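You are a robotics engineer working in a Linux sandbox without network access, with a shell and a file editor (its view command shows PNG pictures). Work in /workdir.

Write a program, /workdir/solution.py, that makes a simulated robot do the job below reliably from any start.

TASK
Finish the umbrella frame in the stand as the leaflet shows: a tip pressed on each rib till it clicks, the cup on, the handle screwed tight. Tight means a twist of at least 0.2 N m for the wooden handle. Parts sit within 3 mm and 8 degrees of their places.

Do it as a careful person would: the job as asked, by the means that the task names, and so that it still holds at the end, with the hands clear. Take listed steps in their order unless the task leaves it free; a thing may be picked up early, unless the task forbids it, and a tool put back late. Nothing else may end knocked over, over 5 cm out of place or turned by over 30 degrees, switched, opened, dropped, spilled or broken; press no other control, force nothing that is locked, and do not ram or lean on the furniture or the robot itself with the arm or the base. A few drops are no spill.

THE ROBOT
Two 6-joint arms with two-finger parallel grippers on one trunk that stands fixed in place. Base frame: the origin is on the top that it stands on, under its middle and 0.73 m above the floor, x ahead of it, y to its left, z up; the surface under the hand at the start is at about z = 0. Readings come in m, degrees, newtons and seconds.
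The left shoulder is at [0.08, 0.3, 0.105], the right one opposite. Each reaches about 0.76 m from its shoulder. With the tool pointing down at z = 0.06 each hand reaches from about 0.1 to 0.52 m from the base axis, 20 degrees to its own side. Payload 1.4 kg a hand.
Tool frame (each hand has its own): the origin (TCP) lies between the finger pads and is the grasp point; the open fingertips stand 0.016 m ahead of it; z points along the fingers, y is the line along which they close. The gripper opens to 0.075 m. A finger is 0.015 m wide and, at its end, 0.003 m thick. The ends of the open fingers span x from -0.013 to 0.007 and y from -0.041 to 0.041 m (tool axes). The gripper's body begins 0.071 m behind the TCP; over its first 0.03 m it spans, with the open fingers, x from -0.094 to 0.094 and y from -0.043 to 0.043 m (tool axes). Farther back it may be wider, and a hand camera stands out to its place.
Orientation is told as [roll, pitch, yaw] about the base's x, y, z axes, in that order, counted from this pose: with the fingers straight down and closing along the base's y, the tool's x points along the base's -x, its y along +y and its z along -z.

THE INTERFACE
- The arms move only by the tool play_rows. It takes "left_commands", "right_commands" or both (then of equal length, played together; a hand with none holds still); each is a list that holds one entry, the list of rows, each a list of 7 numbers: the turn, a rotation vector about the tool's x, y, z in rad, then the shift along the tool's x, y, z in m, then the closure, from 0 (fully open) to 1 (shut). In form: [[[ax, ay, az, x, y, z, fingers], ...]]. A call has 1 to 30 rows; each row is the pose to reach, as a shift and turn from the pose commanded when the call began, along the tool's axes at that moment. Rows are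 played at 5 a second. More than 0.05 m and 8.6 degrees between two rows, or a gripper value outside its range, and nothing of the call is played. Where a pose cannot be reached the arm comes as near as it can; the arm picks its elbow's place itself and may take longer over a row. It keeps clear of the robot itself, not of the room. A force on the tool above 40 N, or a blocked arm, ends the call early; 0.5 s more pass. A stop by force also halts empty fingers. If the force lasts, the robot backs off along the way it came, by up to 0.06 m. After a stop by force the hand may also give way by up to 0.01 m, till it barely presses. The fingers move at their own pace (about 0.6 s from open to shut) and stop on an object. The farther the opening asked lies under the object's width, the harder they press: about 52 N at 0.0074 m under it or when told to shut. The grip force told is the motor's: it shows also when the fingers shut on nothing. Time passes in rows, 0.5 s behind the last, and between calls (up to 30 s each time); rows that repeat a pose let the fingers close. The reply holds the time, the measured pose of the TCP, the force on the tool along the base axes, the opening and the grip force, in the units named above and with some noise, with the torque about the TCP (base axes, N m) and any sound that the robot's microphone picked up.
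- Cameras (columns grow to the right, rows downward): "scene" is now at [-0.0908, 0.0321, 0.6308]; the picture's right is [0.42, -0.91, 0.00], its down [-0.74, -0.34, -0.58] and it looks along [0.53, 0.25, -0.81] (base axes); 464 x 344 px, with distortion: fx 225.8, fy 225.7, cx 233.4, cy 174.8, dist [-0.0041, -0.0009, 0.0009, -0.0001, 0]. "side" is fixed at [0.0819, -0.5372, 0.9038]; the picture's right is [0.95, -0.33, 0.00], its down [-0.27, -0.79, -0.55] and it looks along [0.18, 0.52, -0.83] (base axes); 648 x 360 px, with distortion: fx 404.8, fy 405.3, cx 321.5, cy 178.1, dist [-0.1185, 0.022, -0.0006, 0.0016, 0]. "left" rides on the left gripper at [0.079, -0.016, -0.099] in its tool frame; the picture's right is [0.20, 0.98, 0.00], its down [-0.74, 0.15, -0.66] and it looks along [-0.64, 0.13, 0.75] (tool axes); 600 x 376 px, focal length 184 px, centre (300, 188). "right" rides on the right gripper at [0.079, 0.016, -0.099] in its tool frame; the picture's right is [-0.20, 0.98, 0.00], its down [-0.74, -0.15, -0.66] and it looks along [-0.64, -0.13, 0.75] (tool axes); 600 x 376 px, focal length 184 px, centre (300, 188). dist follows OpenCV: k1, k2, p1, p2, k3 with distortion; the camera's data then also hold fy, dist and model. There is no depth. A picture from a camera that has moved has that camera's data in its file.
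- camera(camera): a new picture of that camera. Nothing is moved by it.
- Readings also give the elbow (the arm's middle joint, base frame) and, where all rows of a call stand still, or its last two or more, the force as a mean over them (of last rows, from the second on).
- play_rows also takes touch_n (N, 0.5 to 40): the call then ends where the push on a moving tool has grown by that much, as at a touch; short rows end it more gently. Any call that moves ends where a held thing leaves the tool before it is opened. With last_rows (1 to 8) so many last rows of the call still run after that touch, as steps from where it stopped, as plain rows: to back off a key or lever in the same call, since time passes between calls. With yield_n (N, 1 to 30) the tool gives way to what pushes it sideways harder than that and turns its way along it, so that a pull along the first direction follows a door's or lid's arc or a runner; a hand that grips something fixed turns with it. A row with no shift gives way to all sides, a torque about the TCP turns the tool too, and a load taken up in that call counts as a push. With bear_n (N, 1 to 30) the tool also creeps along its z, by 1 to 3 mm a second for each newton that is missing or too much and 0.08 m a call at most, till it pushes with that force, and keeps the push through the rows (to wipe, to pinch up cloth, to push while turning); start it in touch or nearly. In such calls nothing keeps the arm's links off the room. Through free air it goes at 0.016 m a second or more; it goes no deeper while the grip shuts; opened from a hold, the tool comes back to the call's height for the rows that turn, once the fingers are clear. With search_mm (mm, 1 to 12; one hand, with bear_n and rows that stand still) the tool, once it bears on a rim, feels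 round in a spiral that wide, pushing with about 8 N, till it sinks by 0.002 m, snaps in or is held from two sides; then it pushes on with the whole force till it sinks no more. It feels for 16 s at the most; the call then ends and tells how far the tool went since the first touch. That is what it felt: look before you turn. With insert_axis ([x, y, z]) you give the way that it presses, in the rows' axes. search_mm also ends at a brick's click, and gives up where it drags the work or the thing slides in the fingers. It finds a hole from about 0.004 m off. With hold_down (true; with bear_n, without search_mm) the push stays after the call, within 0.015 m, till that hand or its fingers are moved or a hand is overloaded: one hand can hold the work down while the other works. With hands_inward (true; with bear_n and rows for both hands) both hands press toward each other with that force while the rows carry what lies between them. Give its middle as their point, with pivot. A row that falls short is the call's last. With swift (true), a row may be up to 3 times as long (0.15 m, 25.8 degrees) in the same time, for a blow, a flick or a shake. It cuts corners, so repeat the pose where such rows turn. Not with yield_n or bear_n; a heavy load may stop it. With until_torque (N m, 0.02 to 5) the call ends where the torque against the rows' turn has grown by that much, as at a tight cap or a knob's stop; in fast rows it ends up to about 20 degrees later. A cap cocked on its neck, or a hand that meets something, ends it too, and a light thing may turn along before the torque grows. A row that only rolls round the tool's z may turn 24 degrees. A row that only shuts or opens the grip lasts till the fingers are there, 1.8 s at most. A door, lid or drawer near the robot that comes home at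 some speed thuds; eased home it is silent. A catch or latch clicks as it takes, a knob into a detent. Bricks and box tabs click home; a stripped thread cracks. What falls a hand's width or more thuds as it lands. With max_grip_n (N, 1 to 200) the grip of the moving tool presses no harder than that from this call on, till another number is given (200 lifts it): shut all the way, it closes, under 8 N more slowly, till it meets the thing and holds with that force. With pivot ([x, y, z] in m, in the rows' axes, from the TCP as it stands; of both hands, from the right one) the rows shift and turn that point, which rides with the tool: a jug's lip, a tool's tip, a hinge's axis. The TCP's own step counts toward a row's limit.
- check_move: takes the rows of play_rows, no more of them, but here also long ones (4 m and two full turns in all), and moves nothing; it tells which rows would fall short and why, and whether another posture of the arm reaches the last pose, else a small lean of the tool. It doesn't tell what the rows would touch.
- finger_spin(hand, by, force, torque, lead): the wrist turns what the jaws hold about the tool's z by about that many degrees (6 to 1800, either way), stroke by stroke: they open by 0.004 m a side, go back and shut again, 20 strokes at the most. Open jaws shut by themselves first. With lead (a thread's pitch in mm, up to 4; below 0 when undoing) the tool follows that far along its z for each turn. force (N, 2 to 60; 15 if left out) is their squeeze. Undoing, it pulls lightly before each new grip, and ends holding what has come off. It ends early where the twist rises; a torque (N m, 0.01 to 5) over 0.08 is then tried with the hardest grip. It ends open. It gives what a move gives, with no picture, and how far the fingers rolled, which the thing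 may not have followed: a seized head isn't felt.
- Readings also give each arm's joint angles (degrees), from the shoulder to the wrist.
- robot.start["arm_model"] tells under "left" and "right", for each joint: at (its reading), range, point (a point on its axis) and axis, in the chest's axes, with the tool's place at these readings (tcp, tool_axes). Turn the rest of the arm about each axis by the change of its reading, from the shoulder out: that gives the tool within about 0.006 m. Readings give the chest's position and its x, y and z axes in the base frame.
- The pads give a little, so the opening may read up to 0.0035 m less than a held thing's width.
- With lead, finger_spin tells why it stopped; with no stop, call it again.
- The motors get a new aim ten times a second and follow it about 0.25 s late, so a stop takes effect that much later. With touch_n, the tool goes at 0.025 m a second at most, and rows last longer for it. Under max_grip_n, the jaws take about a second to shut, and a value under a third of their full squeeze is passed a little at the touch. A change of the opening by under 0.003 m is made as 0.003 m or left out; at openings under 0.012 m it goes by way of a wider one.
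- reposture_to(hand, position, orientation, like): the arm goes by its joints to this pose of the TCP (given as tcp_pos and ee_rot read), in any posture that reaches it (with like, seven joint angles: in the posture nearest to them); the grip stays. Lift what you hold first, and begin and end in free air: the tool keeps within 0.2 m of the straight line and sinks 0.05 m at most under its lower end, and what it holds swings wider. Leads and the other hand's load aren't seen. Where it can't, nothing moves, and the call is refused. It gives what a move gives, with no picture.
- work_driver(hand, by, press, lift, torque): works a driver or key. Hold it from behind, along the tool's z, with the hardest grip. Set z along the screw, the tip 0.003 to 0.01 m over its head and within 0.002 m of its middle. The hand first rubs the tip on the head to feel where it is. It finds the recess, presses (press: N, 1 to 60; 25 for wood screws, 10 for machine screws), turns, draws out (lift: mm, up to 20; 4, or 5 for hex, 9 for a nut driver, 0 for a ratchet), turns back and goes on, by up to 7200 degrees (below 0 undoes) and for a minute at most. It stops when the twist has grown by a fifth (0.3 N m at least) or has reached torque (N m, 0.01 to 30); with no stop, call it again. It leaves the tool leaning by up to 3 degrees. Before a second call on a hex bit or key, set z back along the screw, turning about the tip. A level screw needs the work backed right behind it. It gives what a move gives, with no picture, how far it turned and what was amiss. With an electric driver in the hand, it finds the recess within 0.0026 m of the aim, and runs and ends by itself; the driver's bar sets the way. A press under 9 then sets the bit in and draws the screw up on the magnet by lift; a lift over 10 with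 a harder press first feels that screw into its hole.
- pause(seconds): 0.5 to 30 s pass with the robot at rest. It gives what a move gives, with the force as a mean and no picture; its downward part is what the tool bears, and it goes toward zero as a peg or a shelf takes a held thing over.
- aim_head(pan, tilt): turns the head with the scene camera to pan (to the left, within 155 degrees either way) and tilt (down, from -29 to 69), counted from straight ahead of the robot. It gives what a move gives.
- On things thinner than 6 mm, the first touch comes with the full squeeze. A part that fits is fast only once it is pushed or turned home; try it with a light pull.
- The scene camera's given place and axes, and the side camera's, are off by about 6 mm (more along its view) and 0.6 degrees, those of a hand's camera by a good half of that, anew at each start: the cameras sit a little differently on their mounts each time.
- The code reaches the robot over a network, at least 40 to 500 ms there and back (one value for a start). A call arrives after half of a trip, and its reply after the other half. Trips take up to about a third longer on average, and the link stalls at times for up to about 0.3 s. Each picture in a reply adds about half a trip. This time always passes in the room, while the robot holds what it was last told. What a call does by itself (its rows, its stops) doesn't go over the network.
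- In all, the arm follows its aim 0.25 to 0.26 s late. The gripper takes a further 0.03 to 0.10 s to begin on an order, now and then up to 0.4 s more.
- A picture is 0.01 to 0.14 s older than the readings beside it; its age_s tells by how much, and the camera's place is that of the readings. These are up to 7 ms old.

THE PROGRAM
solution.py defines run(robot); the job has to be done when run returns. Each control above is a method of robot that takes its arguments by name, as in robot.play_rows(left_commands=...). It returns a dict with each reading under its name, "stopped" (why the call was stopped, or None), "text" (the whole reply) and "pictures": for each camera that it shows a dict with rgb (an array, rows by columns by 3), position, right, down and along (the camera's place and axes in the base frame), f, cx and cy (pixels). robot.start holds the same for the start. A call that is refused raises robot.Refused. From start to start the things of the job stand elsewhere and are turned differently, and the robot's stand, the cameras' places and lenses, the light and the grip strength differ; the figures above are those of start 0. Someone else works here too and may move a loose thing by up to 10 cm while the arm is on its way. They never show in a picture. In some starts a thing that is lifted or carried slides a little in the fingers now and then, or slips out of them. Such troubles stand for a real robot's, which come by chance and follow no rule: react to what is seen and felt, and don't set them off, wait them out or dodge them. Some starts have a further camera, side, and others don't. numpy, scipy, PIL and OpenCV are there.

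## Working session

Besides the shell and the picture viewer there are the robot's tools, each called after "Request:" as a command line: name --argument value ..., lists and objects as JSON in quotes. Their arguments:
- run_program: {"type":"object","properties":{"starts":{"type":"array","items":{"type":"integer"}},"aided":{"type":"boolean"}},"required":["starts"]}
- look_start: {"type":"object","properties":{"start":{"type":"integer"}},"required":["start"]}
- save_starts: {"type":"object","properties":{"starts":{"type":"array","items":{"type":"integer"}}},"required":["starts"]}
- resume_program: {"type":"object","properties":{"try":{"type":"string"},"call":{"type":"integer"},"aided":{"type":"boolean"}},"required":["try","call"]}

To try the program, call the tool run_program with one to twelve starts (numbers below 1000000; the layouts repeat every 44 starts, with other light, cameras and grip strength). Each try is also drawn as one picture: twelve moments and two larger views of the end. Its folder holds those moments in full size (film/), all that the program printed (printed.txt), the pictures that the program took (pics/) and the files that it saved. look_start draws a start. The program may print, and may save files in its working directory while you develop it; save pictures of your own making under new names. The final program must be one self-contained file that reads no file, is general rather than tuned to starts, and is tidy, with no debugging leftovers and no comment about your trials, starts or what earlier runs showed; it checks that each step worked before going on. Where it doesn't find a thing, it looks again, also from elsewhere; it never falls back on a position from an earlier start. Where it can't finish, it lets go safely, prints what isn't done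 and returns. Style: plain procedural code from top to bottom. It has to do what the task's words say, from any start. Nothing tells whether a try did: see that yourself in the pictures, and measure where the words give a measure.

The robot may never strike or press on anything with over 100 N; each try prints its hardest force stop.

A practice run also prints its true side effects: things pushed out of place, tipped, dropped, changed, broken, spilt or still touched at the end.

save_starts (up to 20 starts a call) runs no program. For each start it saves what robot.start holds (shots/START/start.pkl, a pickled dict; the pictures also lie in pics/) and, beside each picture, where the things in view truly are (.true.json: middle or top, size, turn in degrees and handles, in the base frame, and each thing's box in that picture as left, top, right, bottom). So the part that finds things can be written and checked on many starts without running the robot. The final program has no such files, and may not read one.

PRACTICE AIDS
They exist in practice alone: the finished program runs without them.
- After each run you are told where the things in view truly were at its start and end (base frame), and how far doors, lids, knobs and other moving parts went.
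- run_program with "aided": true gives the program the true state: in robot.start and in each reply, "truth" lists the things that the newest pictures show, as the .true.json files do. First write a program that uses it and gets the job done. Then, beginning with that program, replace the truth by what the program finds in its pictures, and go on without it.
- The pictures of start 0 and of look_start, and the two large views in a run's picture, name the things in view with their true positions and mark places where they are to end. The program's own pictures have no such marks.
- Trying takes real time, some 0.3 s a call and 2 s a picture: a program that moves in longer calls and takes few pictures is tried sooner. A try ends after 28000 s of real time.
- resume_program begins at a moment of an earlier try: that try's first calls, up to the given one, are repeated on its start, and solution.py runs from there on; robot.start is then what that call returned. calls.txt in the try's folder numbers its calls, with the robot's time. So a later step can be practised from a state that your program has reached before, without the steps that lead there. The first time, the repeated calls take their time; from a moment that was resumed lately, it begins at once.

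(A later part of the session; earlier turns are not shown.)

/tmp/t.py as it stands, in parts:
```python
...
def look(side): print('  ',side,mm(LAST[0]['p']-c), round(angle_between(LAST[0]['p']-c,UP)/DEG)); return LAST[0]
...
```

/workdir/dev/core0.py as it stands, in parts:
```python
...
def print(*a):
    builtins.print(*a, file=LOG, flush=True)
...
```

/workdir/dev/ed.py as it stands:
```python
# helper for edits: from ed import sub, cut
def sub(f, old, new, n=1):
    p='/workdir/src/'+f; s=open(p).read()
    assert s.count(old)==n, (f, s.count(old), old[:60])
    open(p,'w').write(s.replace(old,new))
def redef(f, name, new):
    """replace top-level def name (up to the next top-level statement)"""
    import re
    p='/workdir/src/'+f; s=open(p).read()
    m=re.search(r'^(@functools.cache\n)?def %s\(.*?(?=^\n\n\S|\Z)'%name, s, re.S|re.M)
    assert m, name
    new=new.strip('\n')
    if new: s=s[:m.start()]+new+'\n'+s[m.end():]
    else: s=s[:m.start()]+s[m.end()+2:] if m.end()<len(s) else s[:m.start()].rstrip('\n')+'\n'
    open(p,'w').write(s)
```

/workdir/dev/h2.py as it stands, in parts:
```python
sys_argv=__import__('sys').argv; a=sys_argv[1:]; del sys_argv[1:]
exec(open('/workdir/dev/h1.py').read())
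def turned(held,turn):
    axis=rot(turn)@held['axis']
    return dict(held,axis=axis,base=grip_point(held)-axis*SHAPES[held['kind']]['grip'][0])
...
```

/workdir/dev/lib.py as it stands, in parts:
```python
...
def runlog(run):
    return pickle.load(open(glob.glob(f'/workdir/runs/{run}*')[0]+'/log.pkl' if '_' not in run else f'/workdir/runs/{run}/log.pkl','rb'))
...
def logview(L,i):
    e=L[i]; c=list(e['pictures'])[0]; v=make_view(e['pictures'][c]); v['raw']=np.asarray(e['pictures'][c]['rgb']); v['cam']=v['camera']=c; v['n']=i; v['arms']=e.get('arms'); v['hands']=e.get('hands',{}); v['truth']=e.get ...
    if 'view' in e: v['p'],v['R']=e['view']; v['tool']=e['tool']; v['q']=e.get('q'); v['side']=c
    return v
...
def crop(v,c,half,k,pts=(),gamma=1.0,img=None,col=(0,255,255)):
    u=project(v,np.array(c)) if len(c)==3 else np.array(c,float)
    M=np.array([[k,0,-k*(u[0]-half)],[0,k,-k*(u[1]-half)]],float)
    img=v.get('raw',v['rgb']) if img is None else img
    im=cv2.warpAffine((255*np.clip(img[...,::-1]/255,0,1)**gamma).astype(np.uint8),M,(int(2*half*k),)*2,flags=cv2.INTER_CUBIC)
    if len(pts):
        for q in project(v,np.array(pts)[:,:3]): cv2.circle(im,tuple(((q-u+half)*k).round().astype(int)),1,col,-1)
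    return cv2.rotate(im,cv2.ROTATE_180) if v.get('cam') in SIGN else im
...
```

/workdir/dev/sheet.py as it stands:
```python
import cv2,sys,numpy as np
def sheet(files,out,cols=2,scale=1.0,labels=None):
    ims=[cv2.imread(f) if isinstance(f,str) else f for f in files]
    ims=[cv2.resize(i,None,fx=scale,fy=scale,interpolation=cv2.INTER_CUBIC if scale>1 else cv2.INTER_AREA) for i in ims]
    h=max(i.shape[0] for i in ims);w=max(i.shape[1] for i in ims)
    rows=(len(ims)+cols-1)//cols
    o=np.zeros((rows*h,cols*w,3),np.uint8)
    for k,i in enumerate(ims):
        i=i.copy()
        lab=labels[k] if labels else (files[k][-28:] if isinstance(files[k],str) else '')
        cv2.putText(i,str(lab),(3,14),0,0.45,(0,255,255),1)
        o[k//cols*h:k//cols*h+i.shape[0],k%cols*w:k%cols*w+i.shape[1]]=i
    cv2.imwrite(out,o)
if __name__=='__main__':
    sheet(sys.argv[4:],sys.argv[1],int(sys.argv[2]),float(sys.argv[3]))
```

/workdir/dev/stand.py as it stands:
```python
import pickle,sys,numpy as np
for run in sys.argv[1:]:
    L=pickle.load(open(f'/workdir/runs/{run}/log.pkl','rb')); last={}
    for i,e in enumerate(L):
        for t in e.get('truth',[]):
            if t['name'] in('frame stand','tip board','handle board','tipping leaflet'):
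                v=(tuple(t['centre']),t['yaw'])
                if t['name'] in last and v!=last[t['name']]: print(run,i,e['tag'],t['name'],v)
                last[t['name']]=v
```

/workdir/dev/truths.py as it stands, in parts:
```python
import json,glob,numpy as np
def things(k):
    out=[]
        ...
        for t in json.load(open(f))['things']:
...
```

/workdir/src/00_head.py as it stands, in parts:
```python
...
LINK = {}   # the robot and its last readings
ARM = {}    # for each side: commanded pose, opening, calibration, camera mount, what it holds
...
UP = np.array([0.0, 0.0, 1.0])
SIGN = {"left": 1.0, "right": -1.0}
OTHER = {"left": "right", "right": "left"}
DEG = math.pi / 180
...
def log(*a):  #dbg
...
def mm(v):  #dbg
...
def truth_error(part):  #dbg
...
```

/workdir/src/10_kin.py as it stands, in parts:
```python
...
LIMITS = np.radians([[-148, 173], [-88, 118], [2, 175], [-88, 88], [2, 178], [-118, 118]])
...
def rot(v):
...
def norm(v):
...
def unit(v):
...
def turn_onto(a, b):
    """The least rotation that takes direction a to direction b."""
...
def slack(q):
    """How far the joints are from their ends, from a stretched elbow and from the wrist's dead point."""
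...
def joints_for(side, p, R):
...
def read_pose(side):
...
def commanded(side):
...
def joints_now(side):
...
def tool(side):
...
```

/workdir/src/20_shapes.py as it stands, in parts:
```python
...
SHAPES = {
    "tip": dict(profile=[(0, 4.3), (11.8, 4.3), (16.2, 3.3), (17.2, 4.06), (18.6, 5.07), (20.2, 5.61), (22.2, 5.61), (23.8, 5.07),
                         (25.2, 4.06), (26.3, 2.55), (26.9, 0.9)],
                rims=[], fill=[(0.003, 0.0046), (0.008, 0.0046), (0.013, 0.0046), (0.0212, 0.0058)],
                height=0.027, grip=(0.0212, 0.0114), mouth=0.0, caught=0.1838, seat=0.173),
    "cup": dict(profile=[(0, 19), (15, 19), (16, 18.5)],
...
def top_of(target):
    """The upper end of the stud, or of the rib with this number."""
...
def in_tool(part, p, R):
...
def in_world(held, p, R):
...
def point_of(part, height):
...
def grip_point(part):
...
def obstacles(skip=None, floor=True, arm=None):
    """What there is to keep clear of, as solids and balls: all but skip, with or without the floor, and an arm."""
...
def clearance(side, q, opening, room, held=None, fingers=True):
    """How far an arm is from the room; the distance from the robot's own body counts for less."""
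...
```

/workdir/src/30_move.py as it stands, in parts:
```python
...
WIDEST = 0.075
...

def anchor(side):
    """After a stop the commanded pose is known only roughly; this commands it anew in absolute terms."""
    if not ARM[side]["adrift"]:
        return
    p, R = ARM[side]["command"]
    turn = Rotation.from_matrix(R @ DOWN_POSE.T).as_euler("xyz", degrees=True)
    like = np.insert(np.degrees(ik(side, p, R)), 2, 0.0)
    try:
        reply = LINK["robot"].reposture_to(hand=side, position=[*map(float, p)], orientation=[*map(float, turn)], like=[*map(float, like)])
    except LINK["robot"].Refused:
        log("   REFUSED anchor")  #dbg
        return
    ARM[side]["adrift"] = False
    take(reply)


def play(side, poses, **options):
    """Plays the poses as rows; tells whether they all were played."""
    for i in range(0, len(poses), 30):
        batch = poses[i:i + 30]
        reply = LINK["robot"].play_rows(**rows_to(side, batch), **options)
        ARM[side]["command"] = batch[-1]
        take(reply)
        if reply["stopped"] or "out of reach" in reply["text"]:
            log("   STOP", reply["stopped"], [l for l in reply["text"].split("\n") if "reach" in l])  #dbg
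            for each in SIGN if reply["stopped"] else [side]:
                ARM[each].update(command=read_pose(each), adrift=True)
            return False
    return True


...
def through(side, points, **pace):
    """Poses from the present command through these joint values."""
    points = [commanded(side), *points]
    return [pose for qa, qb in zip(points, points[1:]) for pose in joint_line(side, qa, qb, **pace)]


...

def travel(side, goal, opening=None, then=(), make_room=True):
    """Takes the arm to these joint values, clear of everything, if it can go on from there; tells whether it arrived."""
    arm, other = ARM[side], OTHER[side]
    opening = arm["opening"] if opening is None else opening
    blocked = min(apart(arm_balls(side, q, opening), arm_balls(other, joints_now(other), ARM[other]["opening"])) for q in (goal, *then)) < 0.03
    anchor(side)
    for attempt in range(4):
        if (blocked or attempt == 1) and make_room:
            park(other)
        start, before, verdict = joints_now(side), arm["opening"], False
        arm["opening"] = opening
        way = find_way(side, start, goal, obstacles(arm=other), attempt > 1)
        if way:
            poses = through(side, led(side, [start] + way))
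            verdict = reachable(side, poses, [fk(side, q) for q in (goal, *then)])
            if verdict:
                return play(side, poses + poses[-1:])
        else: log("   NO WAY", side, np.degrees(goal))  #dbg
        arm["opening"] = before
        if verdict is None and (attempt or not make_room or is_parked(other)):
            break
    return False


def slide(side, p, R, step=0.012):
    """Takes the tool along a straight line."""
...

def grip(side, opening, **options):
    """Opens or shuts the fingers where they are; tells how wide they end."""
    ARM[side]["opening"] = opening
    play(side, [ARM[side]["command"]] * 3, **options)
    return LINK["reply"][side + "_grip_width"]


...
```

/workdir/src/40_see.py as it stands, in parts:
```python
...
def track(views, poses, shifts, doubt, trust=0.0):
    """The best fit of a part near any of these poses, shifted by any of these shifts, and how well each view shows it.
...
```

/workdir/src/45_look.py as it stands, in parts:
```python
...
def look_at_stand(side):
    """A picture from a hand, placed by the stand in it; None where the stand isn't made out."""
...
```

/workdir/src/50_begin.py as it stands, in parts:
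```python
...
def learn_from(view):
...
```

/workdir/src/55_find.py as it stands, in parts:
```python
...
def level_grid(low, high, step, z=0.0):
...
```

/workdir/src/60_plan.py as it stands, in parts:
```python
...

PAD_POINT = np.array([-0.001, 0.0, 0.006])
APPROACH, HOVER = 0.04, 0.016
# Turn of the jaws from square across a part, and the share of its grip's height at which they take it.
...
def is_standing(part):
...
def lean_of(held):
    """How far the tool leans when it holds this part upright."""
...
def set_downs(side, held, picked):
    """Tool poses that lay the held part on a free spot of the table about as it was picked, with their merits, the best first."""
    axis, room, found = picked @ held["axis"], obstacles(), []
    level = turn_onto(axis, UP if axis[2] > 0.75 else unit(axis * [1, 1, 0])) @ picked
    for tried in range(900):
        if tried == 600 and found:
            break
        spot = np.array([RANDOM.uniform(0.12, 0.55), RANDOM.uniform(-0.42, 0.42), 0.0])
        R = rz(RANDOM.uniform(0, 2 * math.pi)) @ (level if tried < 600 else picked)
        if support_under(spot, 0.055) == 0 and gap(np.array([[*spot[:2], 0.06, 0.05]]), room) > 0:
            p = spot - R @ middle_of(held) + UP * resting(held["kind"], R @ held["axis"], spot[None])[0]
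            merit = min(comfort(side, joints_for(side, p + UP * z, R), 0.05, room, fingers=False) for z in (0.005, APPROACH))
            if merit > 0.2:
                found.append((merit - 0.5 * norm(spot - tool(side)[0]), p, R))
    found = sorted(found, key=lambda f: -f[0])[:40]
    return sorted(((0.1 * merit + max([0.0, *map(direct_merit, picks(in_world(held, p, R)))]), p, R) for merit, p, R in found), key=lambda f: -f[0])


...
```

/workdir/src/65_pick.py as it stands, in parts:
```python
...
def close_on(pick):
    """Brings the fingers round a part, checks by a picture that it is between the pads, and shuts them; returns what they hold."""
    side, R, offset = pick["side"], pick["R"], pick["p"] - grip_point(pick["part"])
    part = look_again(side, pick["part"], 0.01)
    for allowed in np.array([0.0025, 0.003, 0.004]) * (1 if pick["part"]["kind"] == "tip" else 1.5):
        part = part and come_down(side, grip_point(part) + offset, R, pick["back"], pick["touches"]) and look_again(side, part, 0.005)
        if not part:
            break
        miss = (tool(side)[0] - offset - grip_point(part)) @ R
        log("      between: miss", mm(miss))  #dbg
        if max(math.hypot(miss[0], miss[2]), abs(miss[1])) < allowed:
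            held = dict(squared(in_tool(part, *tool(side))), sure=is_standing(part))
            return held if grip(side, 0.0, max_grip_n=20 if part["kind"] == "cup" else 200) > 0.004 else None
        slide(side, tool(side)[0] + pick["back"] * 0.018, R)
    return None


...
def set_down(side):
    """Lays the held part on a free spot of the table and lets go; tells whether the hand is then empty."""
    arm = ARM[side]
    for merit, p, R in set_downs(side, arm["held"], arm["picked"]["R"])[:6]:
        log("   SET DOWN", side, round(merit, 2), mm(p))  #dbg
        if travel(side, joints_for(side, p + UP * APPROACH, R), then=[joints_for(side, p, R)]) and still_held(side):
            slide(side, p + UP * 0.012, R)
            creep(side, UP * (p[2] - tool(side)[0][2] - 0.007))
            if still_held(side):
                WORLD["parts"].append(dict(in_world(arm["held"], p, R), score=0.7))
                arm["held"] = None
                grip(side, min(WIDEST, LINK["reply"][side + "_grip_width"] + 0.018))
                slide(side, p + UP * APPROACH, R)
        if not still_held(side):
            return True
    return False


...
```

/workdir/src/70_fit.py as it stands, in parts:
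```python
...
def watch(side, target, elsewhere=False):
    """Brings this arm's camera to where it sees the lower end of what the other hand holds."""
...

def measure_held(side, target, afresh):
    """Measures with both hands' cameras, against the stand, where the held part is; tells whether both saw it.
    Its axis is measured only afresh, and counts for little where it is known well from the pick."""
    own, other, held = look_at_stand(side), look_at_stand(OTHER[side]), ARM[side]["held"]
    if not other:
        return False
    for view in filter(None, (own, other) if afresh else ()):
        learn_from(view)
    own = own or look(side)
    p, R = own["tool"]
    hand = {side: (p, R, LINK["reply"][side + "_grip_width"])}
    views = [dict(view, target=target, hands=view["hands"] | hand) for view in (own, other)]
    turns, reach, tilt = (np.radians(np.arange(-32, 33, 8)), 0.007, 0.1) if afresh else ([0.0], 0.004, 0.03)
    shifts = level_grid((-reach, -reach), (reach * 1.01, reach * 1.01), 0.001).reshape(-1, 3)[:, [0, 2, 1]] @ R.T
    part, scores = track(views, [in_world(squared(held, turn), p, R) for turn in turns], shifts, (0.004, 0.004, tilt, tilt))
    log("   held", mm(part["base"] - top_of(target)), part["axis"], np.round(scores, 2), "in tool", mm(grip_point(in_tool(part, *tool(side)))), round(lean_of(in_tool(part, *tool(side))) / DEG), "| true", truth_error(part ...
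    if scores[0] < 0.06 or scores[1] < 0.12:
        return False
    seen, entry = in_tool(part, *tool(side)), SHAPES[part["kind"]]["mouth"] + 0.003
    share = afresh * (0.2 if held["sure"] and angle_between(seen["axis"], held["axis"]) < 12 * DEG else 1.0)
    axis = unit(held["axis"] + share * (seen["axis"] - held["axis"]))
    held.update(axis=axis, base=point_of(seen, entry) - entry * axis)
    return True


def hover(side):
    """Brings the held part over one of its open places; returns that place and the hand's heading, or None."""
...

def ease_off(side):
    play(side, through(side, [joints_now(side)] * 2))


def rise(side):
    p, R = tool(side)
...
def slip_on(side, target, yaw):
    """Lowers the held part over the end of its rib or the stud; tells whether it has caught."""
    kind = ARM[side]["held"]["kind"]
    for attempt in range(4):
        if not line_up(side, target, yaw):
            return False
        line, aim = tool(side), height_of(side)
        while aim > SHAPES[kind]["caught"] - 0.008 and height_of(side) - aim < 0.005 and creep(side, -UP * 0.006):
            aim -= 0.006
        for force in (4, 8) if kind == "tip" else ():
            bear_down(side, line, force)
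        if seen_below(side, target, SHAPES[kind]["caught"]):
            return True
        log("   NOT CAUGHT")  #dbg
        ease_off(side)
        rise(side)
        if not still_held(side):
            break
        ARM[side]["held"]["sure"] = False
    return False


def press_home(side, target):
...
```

```bash
cd /workdir && grep -h "STOP None" runs/0[23]*/log.txt | cut -c1-420 | head -20; grep -l "STOP None" runs/0[23]*/log.txt; grep -c "REFUSED" runs/03*/log.txt | grep -v ":0"
```

```text
[190 293s]    STOP None ["right hand out of reach, approached as far as the arm can: row 12 (row 12: the arm would meet the robot's body; short by 0.011 m and 2.0 degrees)"]
[13 133s]    STOP None ['left hand out of reach, approached as far as the arm can: row 1 (row 1: the arm would meet the other arm; short by 0.011 m and 2.0 degrees)']
[19 135s]    STOP None ['left hand out of reach, approached as far as the arm can: row 1 (row 1: the arm would meet the other arm; short by 0.016 m and 3.0 degrees)']
[25 137s]    STOP None ['left hand out of reach, approached as far as the arm can: row 1 (row 1: the arm would meet the other arm; short by 0.019 m and 3.0 degrees)']
[31 138s]    STOP None ['left hand out of reach, approached as far as the arm can: row 1 (row 1: the arm would meet the other arm; short by 0.02 m and 4.0 degrees)']
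[293 461s]    STOP None ['right hand out of reach, approached as far as the arm can: row 11 (row 11: joint 4 at its end (1 is at the shoulder); short by 0.013 m and 3.0 degrees)']
[297 465s]    STOP None ['right hand out of reach, approached as far as the arm can: row 1 (row 1: joint 4 at its end (1 is at the shoulder); short by 0.02 m and 6.0 degrees)']
runs/022_start6/log.txt
runs/031_start3/log.txt
runs/034_start3/log.txt
```

```bash
cd /workdir && python3 - <<'E'
import sys; sys.path.insert(0,'/workdir/dev')
from ed import sub, redef
sub('30_move.py','''        if reply["stopped"] or "out of reach" in reply["text"]:
            log("   STOP", reply["stopped"], [l for l in reply["text"].split("\\n") if "reach" in l])  #dbg
            for each in SIGN if reply["stopped"] else [side]:
                ARM[each].update(command=read_pose(each), adrift=True)
            return False
''','''        for each in SIGN if reply["stopped"] else ():
            ARM[each].update(command=read_pose(each), adrift=True)
        if reply["stopped"] or "out of reach" in reply["text"]:
            log("   STOP", reply["stopped"], [l for l in reply["text"].split("\\n") if "reach" in l])  #dbg
            return False
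''')
sub('30_move.py','''    points = [commanded(side), *points]
''','''    points = [commanded(side), *np.clip(points, *LIMITS.T)]
''')
sub('30_move.py','''def travel(side, goal,''','''def back_out(side):
    """Draws a hand straight up or back where it stands in touch with something."""
    def room_at(q):
        return clearance(side, q, LINK["reply"][side + "_grip_width"], obstacles(), ARM[side]["held"]) if slack(q) > -5 * DEG else -1.0

    p, R = tool(side)
    for way, far in itertools.product((UP, unit(UP - R[:, 2]), -R[:, 2]), (0.025, 0.045)) if room_at(joints_now(side)) < -0.001 else ():
        if room_at(joints_for(side, p + way * far, R)) > 0.003:
            log("   BACK OUT", side, mm(p), way, far, mm(room_at(joints_now(side))))  #dbg
            slide(side, p + way * far, R, step=0.008)
            break


def travel(side, goal,''')
sub('30_move.py','''    anchor(side)
    for attempt in range(4):
        if (blocked''','''    back_out(side)
    anchor(side)
    for attempt in range(4):
        if (blocked''')
redef('65_pick.py','squared','''def turned(held, turn):
    """A part turned about where it is gripped."""
    axis = rot(turn) @ held["axis"]
    return dict(held, axis=axis, base=grip_point(held) - axis * SHAPES[held["kind"]]["grip"][0])


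def squared(held):
    """A part as the shut pads set it: in their middle and square to them, or for a tip on its round end only a little more so."""
    skew = math.asin(held["axis"][1])
    if abs(skew) > 64 * DEG:
        return held
    held = turned(held, unit(np.cross(JAW, held["axis"])) * skew * (0.3 if held["kind"] == "tip" else 0.9))
    return dict(held, base=held["base"] - JAW * grip_point(held))
''')
sub('60_plan.py','''PAD_POINT = np.array([-0.001, 0.0, 0.006])
''','''PAD_POINT, JAW = np.array([-0.001, 0.0, 0.006]), np.array([0.0, 1.0, 0.0])
''')
sub('65_pick.py','sure=is_standing(part))','trust=0.3 if is_standing(part) else 0.2)')
redef('70_fit.py','measure_held','''def measure_held(side, target, afresh):
    """Measures with both hands' cameras, against the stand, where the held part is; tells whether both saw it.
    Its axis is measured only afresh, and changed the less the more it is trusted."""
    own, other, held = look_at_stand(side), look_at_stand(OTHER[side]), ARM[side]["held"]
    if not other:
        return False
    for view in filter(None, (own, other) if afresh else ()):
        learn_from(view)
    own = own or look(side)
    p, R = own["tool"]
    hand = {side: (p, R, LINK["reply"][side + "_grip_width"])}
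    views = [dict(view, target=target, hands=view["hands"] | hand) for view in (own, other)]
    turns, reach, tilt = [0 * JAW], 0.004, 0.03
    if afresh:
        turns += [JAW * a * DEG for a in (-32, -24, -16, -8, 8, 16, 24, 32)] + [np.cross(JAW, held["axis"]) * a * DEG for a in (-10, 10)]
        reach, tilt = 0.007, 0.025 if held["trust"] > 0.25 else 0.1
    shifts = level_grid((-reach, -reach), (reach * 1.01, reach * 1.01), 0.001).reshape(-1, 3)[:, [0, 2, 1]] @ R.T
    part, scores = track(views, [in_world(turned(held, turn), p, R) for turn in turns], shifts, (0.004, 0.004, tilt, tilt), held["trust"])
    log("   held", mm(part["base"] - top_of(target)), part["axis"], np.round(scores, 2), "in tool", mm(grip_point(in_tool(part, *tool(side)))), round(lean_of(in_tool(part, *tool(side))) / DEG), "| true", truth_error(part))  #dbg
    if scores[0] < 0.06 or scores[1] < 0.12:
        return False
    seen, entry = in_tool(part, *tool(side)), SHAPES[part["kind"]]["mouth"] + 0.003
    axis = (seen if afresh else held)["axis"]
    held.update(axis=axis, base=point_of(seen, entry) - entry * axis)
    return True
''')
sub('70_fit.py','''            break
        ARM[side]["held"]["sure"] = False
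    return False
''','''            break
        ARM[side]["held"]["trust"] /= 3
        if attempt:
            watch(OTHER[side], target, elsewhere=True)
    return False
''')
sub('70_fit.py','''        ARM[side]["held"]["sure"] = False
''','''        ARM[side]["held"]["trust"] /= 3
''')
sub('60_plan.py','''    axis, room, found = picked @ held["axis"], obstacles(), []
    level = turn_onto(axis, UP if axis[2] > 0.75 else unit(axis * [1, 1, 0])) @ picked
''','''    axis, room, found = picked @ held["axis"], obstacles(), []
    top = axis if axis[2] > 0.75 else unit(np.cross(axis, picked[:, 1] if abs(held["axis"][1]) < 0.9 else np.cross(UP, axis)))
    level = turn_onto(top * np.sign(top[2]), UP) @ picked
''')
sub('65_pick.py','''                arm["held"] = None
                grip(side, min(WIDEST, LINK["reply"][side + "_grip_width"] + 0.018))
''','''                arm["held"] = None
                ease_off(side)
                grip(side, min(WIDEST, LINK["reply"][side + "_grip_width"] + 0.012))
''')
s=open('src/70_fit.py').read()
eo='''def ease_off(side):
    play(side, through(side, [joints_now(side)] * 2))


'''
assert eo in s
open('src/70_fit.py','w').write(s.replace(eo,''))
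sub('30_move.py','def grip(side',eo+'def grip(side')
E
grep -n '"sure"\|squared' src/*.py; python3 dev/build.py dev; cat dev/build.py
```

```text
src/65_pick.py:50:            held = dict(squared(in_tool(part, *tool(side))), trust=0.3 if is_standing(part) else 0.2)
src/65_pick.py:62:def squared(held):
2087 lines
import sys,glob
# usage: build.py final | build.py dev [extra files...]
src=sorted(glob.glob('/workdir/src/*.py'))
def text(mode,extra=()):
    t=''.join(open(f).read() for f in src)
    if mode=='final':
        t=''.join(l for l in t.splitlines(True) if not l.rstrip().endswith('#dbg'))
    for f in extra: t+='\n\n'+open(f).read()
    return t
if __name__=='__main__':
    t=text(sys.argv[1],sys.argv[2:]); compile(t,'solution.py','exec')
    open('/workdir/solution.py','w').write(t); print(len(t.splitlines()),'lines')
```

Request:
run_program --starts '[3,1,7,8,10,14,15,25]' --aided true

```text
start 3: the program ran to its end; ended at 1329 s after 764 calls; force stops 0; side effects: none; picture: runs/035_start3/film.png
truly, at the start (base frame, m): silver tip cup middle [0.272, -0.12, 0.008], turned -99.0 degrees; red rib tip middle [0.433, 0.142, 0.005], turned -36.0 degrees; red rib tip middle [0.233, 0.08, 0.005], turned -54.0 degrees; red rib tip middle [0.362, 0.1, 0.026], turned -90.0 degrees; red rib tip middle [0.362, 0.04, 0.026], turned -90.0 degrees; red rib tip middle [0.412, 0.1, 0.026], turned -90.0 degrees; red rib tip middle [0.412, 0.04, 0.026], turned -90.0 degrees; red rib tip middle [0.376, -0.211, 0.005], turned 130.0 degrees; red rib tip middle [0.556, -0.096, 0.005], turned 157.0 degrees; wooden handle middle [0.456, -0.288, 0.015], turned -50.0 degrees; handle board middle [0.372, -0.333, 0.012], turned -100.0 degrees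; frame stand middle [0.387, -0.13, 0.105], turned -90.0 degrees; tipping leaflet middle [0.616, -0.39, 0.133], turned -86.0 degrees; tip board middle [0.387, 0.07, 0.01], turned -90.0 degrees
truly, at the end (base frame, m): silver tip cup middle [0.387, -0.13, 0.186], turned -64.0 degrees; red rib tip middle [0.447, -0.13, 0.186], turned 0.0 degrees; red rib tip middle [0.387, -0.19, 0.186], turned -126.0 degrees; red rib tip middle [0.345, -0.088, 0.186], turned -169.0 degrees; red rib tip middle [0.429, -0.088, 0.186], turned -54.0 degrees; red rib tip middle [0.387, -0.07, 0.186], turned -55.0 degrees; red rib tip middle [0.327, -0.13, 0.186], turned -69.0 degrees; red rib tip middle [0.429, -0.173, 0.186], turned 164.0 degrees; red rib tip middle [0.344, -0.172, 0.186], turned -43.0 degrees; wooden handle middle [0.387, -0.13, 0.225], turned -169.0 degrees
Handle tightened; the twist read 0.58 N m.
The frame is finished.

start 1: the program ran to its end; ended at 1220 s after 628 calls; force stops 0; side effects: none; picture: runs/035_start1/film.png
truly, at the start (base frame, m): silver tip cup middle [0.114, -0.053, 0.008], turned 147.0 degrees; red rib tip middle [0.343, 0.183, 0.017], turned -106.0 degrees; red rib tip middle [0.111, 0.075, 0.005], turned 59.0 degrees; red rib tip middle [0.262, 0.2, 0.026], turned -90.0 degrees; red rib tip middle [0.262, 0.14, 0.026], turned -90.0 degrees; red rib tip middle [0.312, 0.2, 0.026], turned -90.0 degrees; red rib tip middle [0.312, 0.14, 0.026], turned -90.0 degrees; red rib tip middle [0.108, 0.273, 0.005], turned 89.0 degrees; red rib tip middle [0.177, 0.148, 0.005], turned -20.0 degrees; wooden handle middle [0.18, -0.128, 0.015], turned 14.0 degrees; tipping leaflet middle [0.503, -0.289, 0.133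], turned -92.0 degrees; handle board middle [0.297, -0.234, 0.012], turned -90.0 degrees; tip board middle [0.287, 0.17, 0.01], turned -90.0 degrees; frame stand middle [0.287, -0.03, 0.105], turned -90.0 degrees
truly, at the end (base frame, m): silver tip cup middle [0.114, -0.053, 0.008], turned 147.0 degrees; red rib tip middle [0.226, -0.03, 0.186], turned 104.0 degrees; red rib tip middle [0.287, 0.03, 0.186], turned -81.0 degrees; red rib tip middle [0.328, -0.073, 0.186], turned -139.0 degrees; red rib tip middle [0.346, -0.031, 0.186], turned -58.0 degrees; red rib tip middle [0.286, -0.09, 0.186], turned -87.0 degrees; red rib tip middle [0.243, -0.072, 0.186], turned -46.0 degrees; red rib tip middle [0.103, 0.295, 0.005], turned 89.0 degrees; red rib tip middle [0.245, 0.012, 0.186], turned -6.0 degrees; wooden handle middle [0.18, -0.128, 0.015], turned 14.0 degrees
Not done: 1 of the tips, the cup and the handle.

start 7: the program ran to its end; ended at 1305 s after 803 calls; force stops 0; side effects: none; picture: runs/035_start7/film.png
truly, at the start (base frame, m): silver tip cup middle [0.279, -0.084, 0.008], turned 161.0 degrees; red rib tip middle [0.272, 0.169, 0.005], turned -19.0 degrees; red rib tip middle [0.539, 0.111, 0.005], turned -11.0 degrees; red rib tip middle [0.362, 0.35, 0.026], turned -90.0 degrees; red rib tip middle [0.362, 0.29, 0.026], turned -90.0 degrees; red rib tip middle [0.412, 0.35, 0.026], turned -90.0 degrees; red rib tip middle [0.412, 0.29, 0.026], turned -90.0 degrees; red rib tip middle [0.427, 0.22, 0.005], turned -165.0 degrees; red rib tip middle [0.219, 0.112, 0.005], turned 155.0 degrees; wooden handle middle [0.245, 0.203, 0.015], turned 98.0 degrees; tip board middle [0.387, 0.32, 0.01], turned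 -90.0 degrees; frame stand middle [0.387, 0.12, 0.105], turned -90.0 degrees; tipping leaflet middle [0.602, -0.153, 0.133], turned -91.0 degrees; handle board middle [0.388, -0.061, 0.012], turned -90.0 degrees
truly, at the end (base frame, m): silver tip cup middle [0.387, 0.119, 0.186], turned 125.0 degrees; red rib tip middle [0.387, 0.06, 0.186], turned 77.0 degrees; red rib tip middle [0.327, 0.12, 0.186], turned 122.0 degrees; red rib tip middle [0.387, 0.18, 0.186], turned -114.0 degrees; red rib tip middle [0.345, 0.162, 0.186], turned -54.0 degrees; red rib tip middle [0.447, 0.12, 0.186], turned -115.0 degrees; red rib tip middle [0.43, 0.162, 0.186], turned -115.0 degrees; red rib tip middle [0.345, 0.078, 0.186], turned 151.0 degrees; red rib tip middle [0.429, 0.077, 0.186], turned -35.0 degrees; wooden handle middle [0.387, 0.12, 0.225], turned 142.0 degrees
Handle tightened; the twist read 0.49 N m.
The frame is finished.

start 8: the program ran to its end; ended at 1401 s after 835 calls; force stops 0; side effects: none; picture: runs/035_start8/film.png
truly, at the start (base frame, m): silver tip cup middle [0.512, 0.139, 0.008], turned -177.0 degrees; red rib tip middle [0.594, 0.127, 0.005], turned -124.0 degrees; red rib tip middle [0.231, 0.058, 0.005], turned -113.0 degrees; red rib tip middle [0.362, 0.35, 0.026], turned -90.0 degrees; red rib tip middle [0.362, 0.29, 0.026], turned -90.0 degrees; red rib tip middle [0.412, 0.35, 0.026], turned -90.0 degrees; red rib tip middle [0.412, 0.29, 0.026], turned -90.0 degrees; red rib tip middle [0.471, 0.171, 0.005], turned -149.0 degrees; red rib tip middle [0.544, 0.149, 0.005], turned -113.0 degrees; wooden handle middle [0.237, -0.088, 0.015], turned -123.0 degrees; tip board middle [0.387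, 0.32, 0.01], turned -90.0 degrees; frame stand middle [0.387, 0.12, 0.105], turned -90.0 degrees; handle board middle [0.398, -0.076, 0.012], turned -88.0 degrees; tipping leaflet middle [0.616, -0.155, 0.133], turned -86.0 degrees
truly, at the end (base frame, m): silver tip cup middle [0.385, 0.122, 0.186], turned -143.0 degrees; red rib tip middle [0.341, 0.081, 0.186], turned -130.0 degrees; red rib tip middle [0.326, 0.125, 0.186], turned -113.0 degrees; red rib tip middle [0.426, 0.078, 0.186], turned -116.0 degrees; red rib tip middle [0.383, 0.062, 0.186], turned -128.0 degrees; red rib tip middle [0.445, 0.12, 0.186], turned -161.0 degrees; red rib tip middle [0.43, 0.163, 0.186], turned -104.0 degrees; red rib tip middle [0.345, 0.166, 0.186], turned -6.0 degrees; red rib tip middle [0.388, 0.182, 0.186], turned 168.0 degrees; wooden handle middle [0.385, 0.122, 0.225], turned -147.0 degrees
Handle tightened; the twist read 0.53 N m.
The frame is finished.

start 10: the program ran to its end; ended at 1490 s after 990 calls; force stops 0; side effects: none; picture: runs/035_start10/film.png
truly, at the start (base frame, m): silver tip cup middle [0.31, -0.203, 0.008], turned -36.0 degrees; red rib tip middle [0.561, 0.223, 0.005], turned -83.0 degrees; red rib tip middle [0.353, 0.193, 0.005], turned 150.0 degrees; red rib tip middle [0.362, 0.3, 0.026], turned -90.0 degrees; red rib tip middle [0.362, 0.24, 0.026], turned -90.0 degrees; red rib tip middle [0.412, 0.3, 0.026], turned -90.0 degrees; red rib tip middle [0.412, 0.24, 0.026], turned -90.0 degrees; red rib tip middle [0.175, 0.215, 0.005], turned -8.0 degrees; red rib tip middle [0.555, 0.038, 0.005], turned -18.0 degrees; wooden handle middle [0.258, 0.184, 0.015], turned 83.0 degrees; tip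 board middle [0.387, 0.27, 0.01], turned -90.0 degrees; tipping leaflet middle [0.617, -0.208, 0.133], turned -90.0 degrees; handle board middle [0.391, -0.094, 0.012], turned -84.0 degrees; frame stand middle [0.387, 0.07, 0.105], turned -90.0 degrees
truly, at the end (base frame, m): silver tip cup middle [0.385, 0.068, 0.186], turned 2.0 degrees; red rib tip middle [0.388, 0.129, 0.186], turned 158.0 degrees; red rib tip middle [0.325, 0.072, 0.186], turned 142.0 degrees; red rib tip middle [0.425, 0.024, 0.186], turned -69.0 degrees; red rib tip middle [0.429, 0.109, 0.186], turned -117.0 degrees; red rib tip middle [0.445, 0.066, 0.186], turned -42.0 degrees; red rib tip middle [0.382, 0.009, 0.186], turned -129.0 degrees; red rib tip middle [0.34, 0.029, 0.186], turned -8.0 degrees; red rib tip middle [0.345, 0.113, 0.186], turned -107.0 degrees; wooden handle middle [0.385, 0.069, 0.225], turned 114.0 degrees
Handle tightened; the twist read 0.48 N m.
The frame is finished.

start 14: the program ran to its end; ended at 842 s after 477 calls; force stops 0; side effects: none; picture: runs/035_start14/film.png
truly, at the start (base frame, m): silver tip cup middle [0.382, -0.175, 0.014], turned 129.0 degrees; red rib tip middle [0.168, 0.031, 0.005], turned 138.0 degrees; red rib tip middle [0.362, 0.2, 0.026], turned -90.0 degrees; red rib tip middle [0.362, 0.14, 0.026], turned -90.0 degrees; red rib tip middle [0.412, 0.2, 0.026], turned -90.0 degrees; red rib tip middle [0.412, 0.14, 0.026], turned -90.0 degrees; red rib tip middle [0.308, 0.285, 0.005], turned 6.0 degrees; red rib tip middle [0.557, 0.164, 0.005], turned 27.0 degrees; wooden handle middle [0.514, 0.013, 0.015], turned -68.0 degrees; handle board middle [0.391, -0.233, 0.012], turned -85.0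 degrees; tip board middle [0.387, 0.17, 0.01], turned -90.0 degrees; tipping leaflet middle [0.604, -0.288, 0.133], turned -96.0 degrees; frame stand middle [0.387, -0.03, 0.105], turned -90.0 degrees
truly, at the end (base frame, m): silver tip cup middle [0.382, -0.175, 0.014], turned 129.0 degrees; red rib tip middle [0.446, -0.031, 0.186], turned -84.0 degrees; red rib tip middle [0.428, -0.073, 0.186], turned -69.0 degrees; red rib tip middle [0.387, 0.03, 0.186], turned -37.0 degrees; wooden handle middle [0.514, 0.013, 0.015], turned -68.0 degrees
Not done: 1 of the tips, the cup and the handle.

start 15: the program ran to its end; ended at 1224 s after 728 calls; force stops 0; side effects: none; picture: runs/035_start15/film.png
truly, at the start (base frame, m): silver tip cup middle [0.237, -0.095, 0.008], turned 2.0 degrees; red rib tip middle [0.508, -0.028, 0.005], turned 136.0 degrees; red rib tip middle [0.236, 0.157, 0.005], turned 32.0 degrees; red rib tip middle [0.362, 0.15, 0.026], turned -90.0 degrees; red rib tip middle [0.362, 0.09, 0.026], turned -90.0 degrees; red rib tip middle [0.412, 0.15, 0.026], turned -90.0 degrees; red rib tip middle [0.412, 0.09, 0.026], turned -90.0 degrees; red rib tip middle [0.626, -0.001, 0.005], turned 59.0 degrees; red rib tip middle [0.279, -0.176, 0.005], turned -92.0 degrees; wooden handle middle [0.427, -0.35, 0.015], turned -67.0 degrees; handle board middle [0.376, -0.277, 0.012], turned -105.0 degrees; tip board middle [0.387, 0.12, 0.01], turned -90.0 degrees; tipping leaflet middle [0.618, -0.312, 0.133], turned -86.0 degrees; frame stand middle [0.387, -0.08, 0.105], turned -90.0 degrees
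truly, at the end (base frame, m): silver tip cup middle [0.387, -0.08, 0.186], turned 38.0 degrees; red rib tip middle [0.447, -0.08, 0.186], turned 63.0 degrees; red rib tip middle [0.345, -0.122, 0.186], turned -75.0 degrees; red rib tip middle [0.345, -0.038, 0.186], turned -138.0 degrees; red rib tip middle [0.387, -0.02, 0.186], turned -48.0 degrees; red rib tip middle [0.327, -0.08, 0.186], turned -150.0 degrees; red rib tip middle [0.429, -0.122, 0.186], turned -66.0 degrees; red rib tip middle [0.429, -0.038, 0.186], turned 34.0 degrees; red rib tip middle [0.387, -0.14, 0.186], turned 0.0 degrees; wooden handle middle [0.387, -0.08, 0.225], turned 4.0 degrees
Handle tightened; the twist read 0.48 N m.
The frame is finished.

start 25: the program ran to its end; ended at 1077 s after 1201 calls; force stops 0; side effects: none; picture: runs/035_start25/film.png
truly, at the start (base frame, m): silver tip cup middle [0.084, -0.04, 0.008], turned 78.0 degrees; red rib tip middle [0.356, 0.353, 0.005], turned 119.0 degrees; red rib tip middle [0.106, 0.154, 0.005], turned -33.0 degrees; red rib tip middle [0.212, 0.25, 0.026], turned -90.0 degrees; red rib tip middle [0.212, 0.19, 0.026], turned -90.0 degrees; red rib tip middle [0.262, 0.25, 0.026], turned -90.0 degrees; red rib tip middle [0.262, 0.19, 0.026], turned -90.0 degrees; red rib tip middle [0.288, 0.321, 0.005], turned -71.0 degrees; red rib tip middle [0.037, 0.092, 0.005], turned 25.0 degrees; wooden handle middle [0.1, 0.066, 0.015], turned -26.0 degrees; tipping leaflet middle [0.462, -0.227, 0.133], turned -90.0 degrees; handle board middle [0.219, -0.148, 0.012], turned -96.0 degrees; tip board middle [0.237, 0.22, 0.01], turned -90.0 degrees; frame stand middle [0.237, 0.02, 0.105], turned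 -90.0 degrees
truly, at the end (base frame, m): silver tip cup middle [0.084, -0.04, 0.008], turned 78.0 degrees; red rib tip middle [0.237, 0.08, 0.186], turned 79.0 degrees; red rib tip middle [0.106, 0.154, 0.005], turned -33.0 degrees; red rib tip middle [0.297, 0.02, 0.186], turned -63.0 degrees; red rib tip middle [0.279, -0.022, 0.186], turned -46.0 degrees; red rib tip middle [0.237, -0.04, 0.186], turned -179.0 degrees; red rib tip middle [0.195, -0.022, 0.186], turned -88.0 degrees; red rib tip middle [0.195, 0.063, 0.186], turned 154.0 degrees; red rib tip middle [0.037, 0.092, 0.005], turned 25.0 degrees; wooden handle middle [0.1, 0.066, 0.015], turned -26.0 degrees
Not done: 2 of the tips, the cup and the handle.
```

```bash
cd /workdir; export P="PICK|===|LOST|SEARCH|SET DOWN|NOT CAUGHT|NO WAY|NUDGE|Trace|Error|REFUSED|STOP|BACK|PLAN"; W=130 dev/sm 035 14; python3 dev/stand.py 035_start{3,1,7,8,10,14,15,25} | grep -v "tip board" | head -40
```

```text
[48 66s] PLAN tip [365. 142. 26.] yaw 0 tilt 0 s0.79 f0.00 err [ 0.1 0.9 -0.5] 0 right value 1.10
[57 103s] PICK tip [363. 143. 26.] yaw -65 tilt 0 s0.71 f0.55 err [-1.5 1.2 -0.5] 0 right m1.10 d1.10 skew 0 lean 28 open 31.6 bac
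[94 159s] === MOUNTED tip 7
[94 159s] PLAN tip [364. 204. 26.] yaw -89 tilt 0 s0.69 f0.57 err [-0.9 2.6 -0.5] 0 right value 1.01
[100 172s] PICK tip [363. 201. 25.] yaw -56 tilt 0 s0.76 f0.55 err [-1.5 -0.3 -0.6] 0 right m0.83 d0.83 skew 0 lean 40 open 23.6 b
[139 240s] === MOUNTED tip 0
[139 240s] PLAN tip [413. 201. 25.] yaw 175 tilt 0 s0.79 f0.59 err [-1.4 59.6 -0.6] 0 left value 1.01
[145 251s] PICK tip [413. 202. 25.] yaw -150 tilt 0 s0.77 f0.53 err [-1.2 0.4 -0.6] 0 left m1.01 d1.01 skew 0 lean 40 open 31.6 ba
[184 316s] === MOUNTED tip 1
[184 316s] PLAN tip [414. 141. 25.] yaw 84 tilt 0 s0.93 f0.58 err [-0.9 -0.3 -0.6] 0 left value 1.01
[190 327s] PICK tip [413. 141. 25.] yaw -110 tilt 0 s0.80 f0.59 err [-1.1 -0.1 -0.6] 0 left m1.01 d1.01 skew 0 lean 40 open 31.6 b
[240 404s] === MOUNTED tip 2
[240 404s] PLAN tip [170. 31. 5.] yaw 144 tilt 87 s0.49 f0.00 err [-0.9 -1.1 0.2] 85 right value 1.10
[248 423s] PICK tip [167. 34. 5.] yaw -41 tilt 87 s0.71 f0.44 err [-3.5 1.4 0.2] 85 left m1.03 d1.03 skew 0 lean 92 open 31.6 back
[278 478s] STOP stopped in row 5 (left hand): the arm was blocked; the commanded pose is now the measured one []
[282 483s] STOP stopped in row 12 (left hand): the arm was blocked; the commanded pose is now the measured one []
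[287 489s] === MOUNTED tip 4
[287 489s] PLAN tip [561. 166. 5.] yaw -144 tilt 87 s0.58 f0.00 err [ 129.3 152.9 -180.8] 0 left value 0.42
[294 501s] PICK tip [559. 168. 5.] yaw -153 tilt 85 s0.75 f0.49 err [-0.2 2. -0.3] 85 left m0.81 d0.41 skew 0 lean -51 open 31.6 b
[336 571s] === MOUNTED tip 3
[336 571s] PLAN tip [506. 228. 5.] yaw -54 tilt 86 s0.81 f0.40 err [-0.7 3.1 0.1] 85 left value 0.46
[343 587s] PICK tip [505. 226. 5.] yaw -53 tilt 87 s0.82 f0.41 err [-1.7 1.7 -0.1] 85 left m0.78 d0.46 skew 0 lean 102 open 23.6 b
[381 649s] === MOUNTED tip 5
[381 649s] PLAN tip [311. 288. 5.] yaw 180 tilt 87 s0.60 f0.00 err [0.1 1.7 0.3] 85 right value 0.27
[387 661s] PICK tip [307. 287. 5.] yaw -173 tilt 86 s0.78 f0.55 err [-3.6 0.7 -0.1] 85 right m0.27 d0.27 skew 0 lean 72 open 19.6 
[427 746s] STOP stopped in row 8 (right hand): the held thing left the tool; the commanded pose is now the measured one []
[427 746s] LOST right [ 378. -102.4 215.5]
[427 746s] SEARCH tip [ 0.378 -0.1024 0.2155]
035_start1 283 move frame stand ((0.286, -0.03, 0.105), -91.0)
035_start8 486 move tipping leaflet ((0.619, -0.156, 0.133), -87.0)
035_start8 824 move frame stand ((0.386, 0.121, 0.105), -91.0)
035_start8 825 move frame stand ((0.386, 0.122, 0.105), -92.0)
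035_start8 826 move frame stand ((0.385, 0.122, 0.105), -92.0)
035_start10 310 move frame stand ((0.386, 0.069, 0.105), -92.0)
035_start10 977 move frame stand ((0.385, 0.069, 0.105), -92.0)
035_start10 980 move frame stand ((0.385, 0.069, 0.105), -93.0)
035_start14 282 move frame stand ((0.387, -0.03, 0.105), -91.0)
035_start15 590 move handle board ((0.377, -0.277, 0.012), -105.0)
035_start15 592 move handle board ((0.375, -0.274, 0.012), -104.0)
035_start25 403 move frame stand ((0.237, 0.021, 0.106), -90.0)
035_start25 405 move frame stand ((0.237, 0.02, 0.105), -90.0)
```

```bash
cd /workdir && awk '{n=substr($1,2)+0} n>=395 && n<=480' runs/035_start14/log.txt | grep -v -E "refine|locate|settle" | cut -c1-190; python3 - <<'E'
import pickle,numpy as np
L=pickle.load(open('runs/035_start14/log.pkl','rb'))
for i in range(420,432):
    e=L[i]; print(i,e['tag'],e.get('t'),e.get('right_tcp_pos'),e.get('right_wrist_force'),e.get('right_grip_width'),e.get('heard'))
seen=set()
for i in range(420,len(L)):
    for t in L[i].get('truth',[]):
        if 'rib tip' in t['name'] and (t['centre'][2]<0.18 or t['centre'][2]>0.19) and tuple(t['centre']) not in seen: seen.add(tuple(t['centre'])); print(i,L[i]['tag'],t['centre'],t['tilt'])
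E
```

```text
[396 683s]       come down True [-2.9  0.   6.2] [-1.8, -0.3, 11.1]
[398 685s]       again tip [308. 292.   6.] yaw -175 tilt 86 score 0.78 fit 0.55 err [-2.9  2.1  1.5] 85 [0.42] 1.0 moved [ 1.9  1.  -0.2]
[398 685s]       between: miss [-3.1  1.4 -1.8]
[404 700s]       come down True [-0.7  1.2  2.5] [1.2, 6.1, 1.7]
[406 702s]       again tip [308. 292.   7.] yaw -175 tilt 86 score 0.78 fit 0.55 err [-2.2  1.9  1.6] 85 [0.42] 1.0 moved [0.7 0.9 0.2]
[406 702s]       between: miss [-1.5  0.   0. ]
[409 707s]    hover right 6 0.81 yaw 48 lean 72 [ 24. -27. 124.   7.  67.  -7.]
[412 714s]    watch left [0.84, 0.73, 0.7] 35
[416 719s]    held [ 0.   3.8 12.7] [ 0.1567 -0.0664  0.9854] [0.44 0.74] in tool [-1.4 -0.5 17.5] 75 | true [ 1.2 -0.1  1. ] 12
[424 737s]    held [-0.2  0.7  4.7] [-0.0089  0.0028  1.    ] [0.44 0.71] in tool [-1.5  0.4 18. ] 75 | true [0.7 0.8 1.2] 2
[427 746s]    HEARD thud, thud
[427 746s]    STOP stopped in row 8 (right hand): the held thing left the tool; the commanded pose is now the measured one []
[427 746s]    LOST right [ 378.  -102.4  215.5]
[427 746s] SEARCH tip [ 0.378  -0.1024  0.2155]
[441 768s] board [388. 173.   0.] 0 0.68
[441 768s] board [ 394. -232.    0.] 6 0.74
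[441 768s]   part cup [ 383. -177.   15.] yaw 90 tilt 24 score 0.65 fit 0.00 err [-1.7 -3.1  1.1] 20
[441 768s]   part handle [524.  16.  15.] yaw -108 tilt 87 score 0.49 fit 0.00 err [ 7.9  1.5 -0.3] 87
[477 842s] real time 772 cpu 76
420 move 730.9 [0.3616, -0.0989, 0.231] [0.3, -1.3, 2.2] 0.009 None
421 move 733.8 [0.3601, -0.0978, 0.2299] [0.4, -0.8, 0.7] 0.009 None
422 move 736.8 [0.3609, -0.0981, 0.2313] [-0.2, -0.8, 2.1] 0.009 None
423 picture right None None None None None
424 picture left None None None None None
425 move 740.8 [0.361, -0.0986, 0.231] [0.3, -1.8, 2.4] 0.009 None
426 move 743.8 [0.3624, -0.1001, 0.2305] [-0.4, -1.2, 1.3] 0.009 None
427 move 746.4 [0.3623, -0.1007, 0.2334] [0.4, 0.1, 0.4] 0.0 thud, thud
428 move 747.5 [0.3623, -0.1007, 0.2334] [0.2, 0.4, -0.7] 0.0 None
429 check None None None None None
430 move 752.8 [0.3623, -0.1007, 0.2333] [-0.5, -0.2, -0.4] 0.0 None
431 move 753.7 [0.3624, -0.1008, 0.2333] [-0.1, 0.8, 0.3] 0.0 None
420 move [0.387, -0.09, 0.202] 2
421 move [0.385, -0.09, 0.201] 2
422 move [0.386, -0.09, 0.202] 2
426 move [0.388, -0.092, 0.201] 2
427 move [0.392, -0.017, 0.041] 34
```

View /workdir/runs/035_start14/film.png

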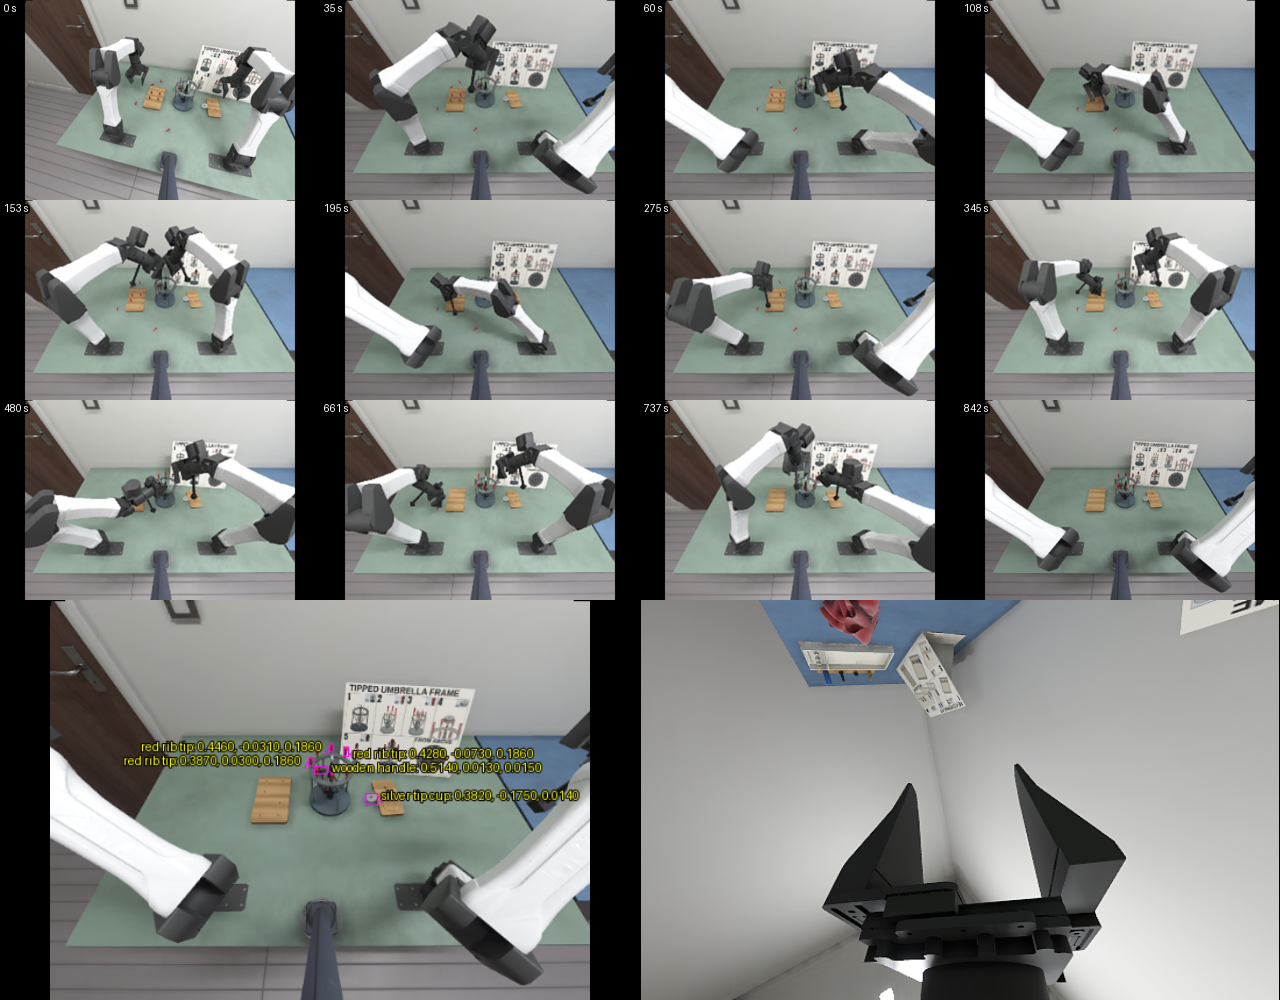

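```bash
cd /workdir && python3 - <<'E'
exec(open('/workdir/dev/lib.py').read())
L=runlog('035_start14')
idx=[i for i in range(428,len(L)) if L[i]['tag'].startswith('picture')]; print(idx)
ims=[]
for i in idx[:8]:
    v=logview(L,i); c=np.array([0.39,-0.03,0.03]); d=norm(c-v['p'])
    half=int(0.1/d*v['f'][0]); ims.append(cv2.resize(crop(v,c,half,160/half),(320,320)))
cv2.imwrite('dev/a.png',np.vstack([np.hstack(ims[:4]),np.hstack(ims[4:8])]))
E
```

```text
[434, 437, 441, 444, 447, 450, 453, 456, 461, 464, 467, 470, 473]
```

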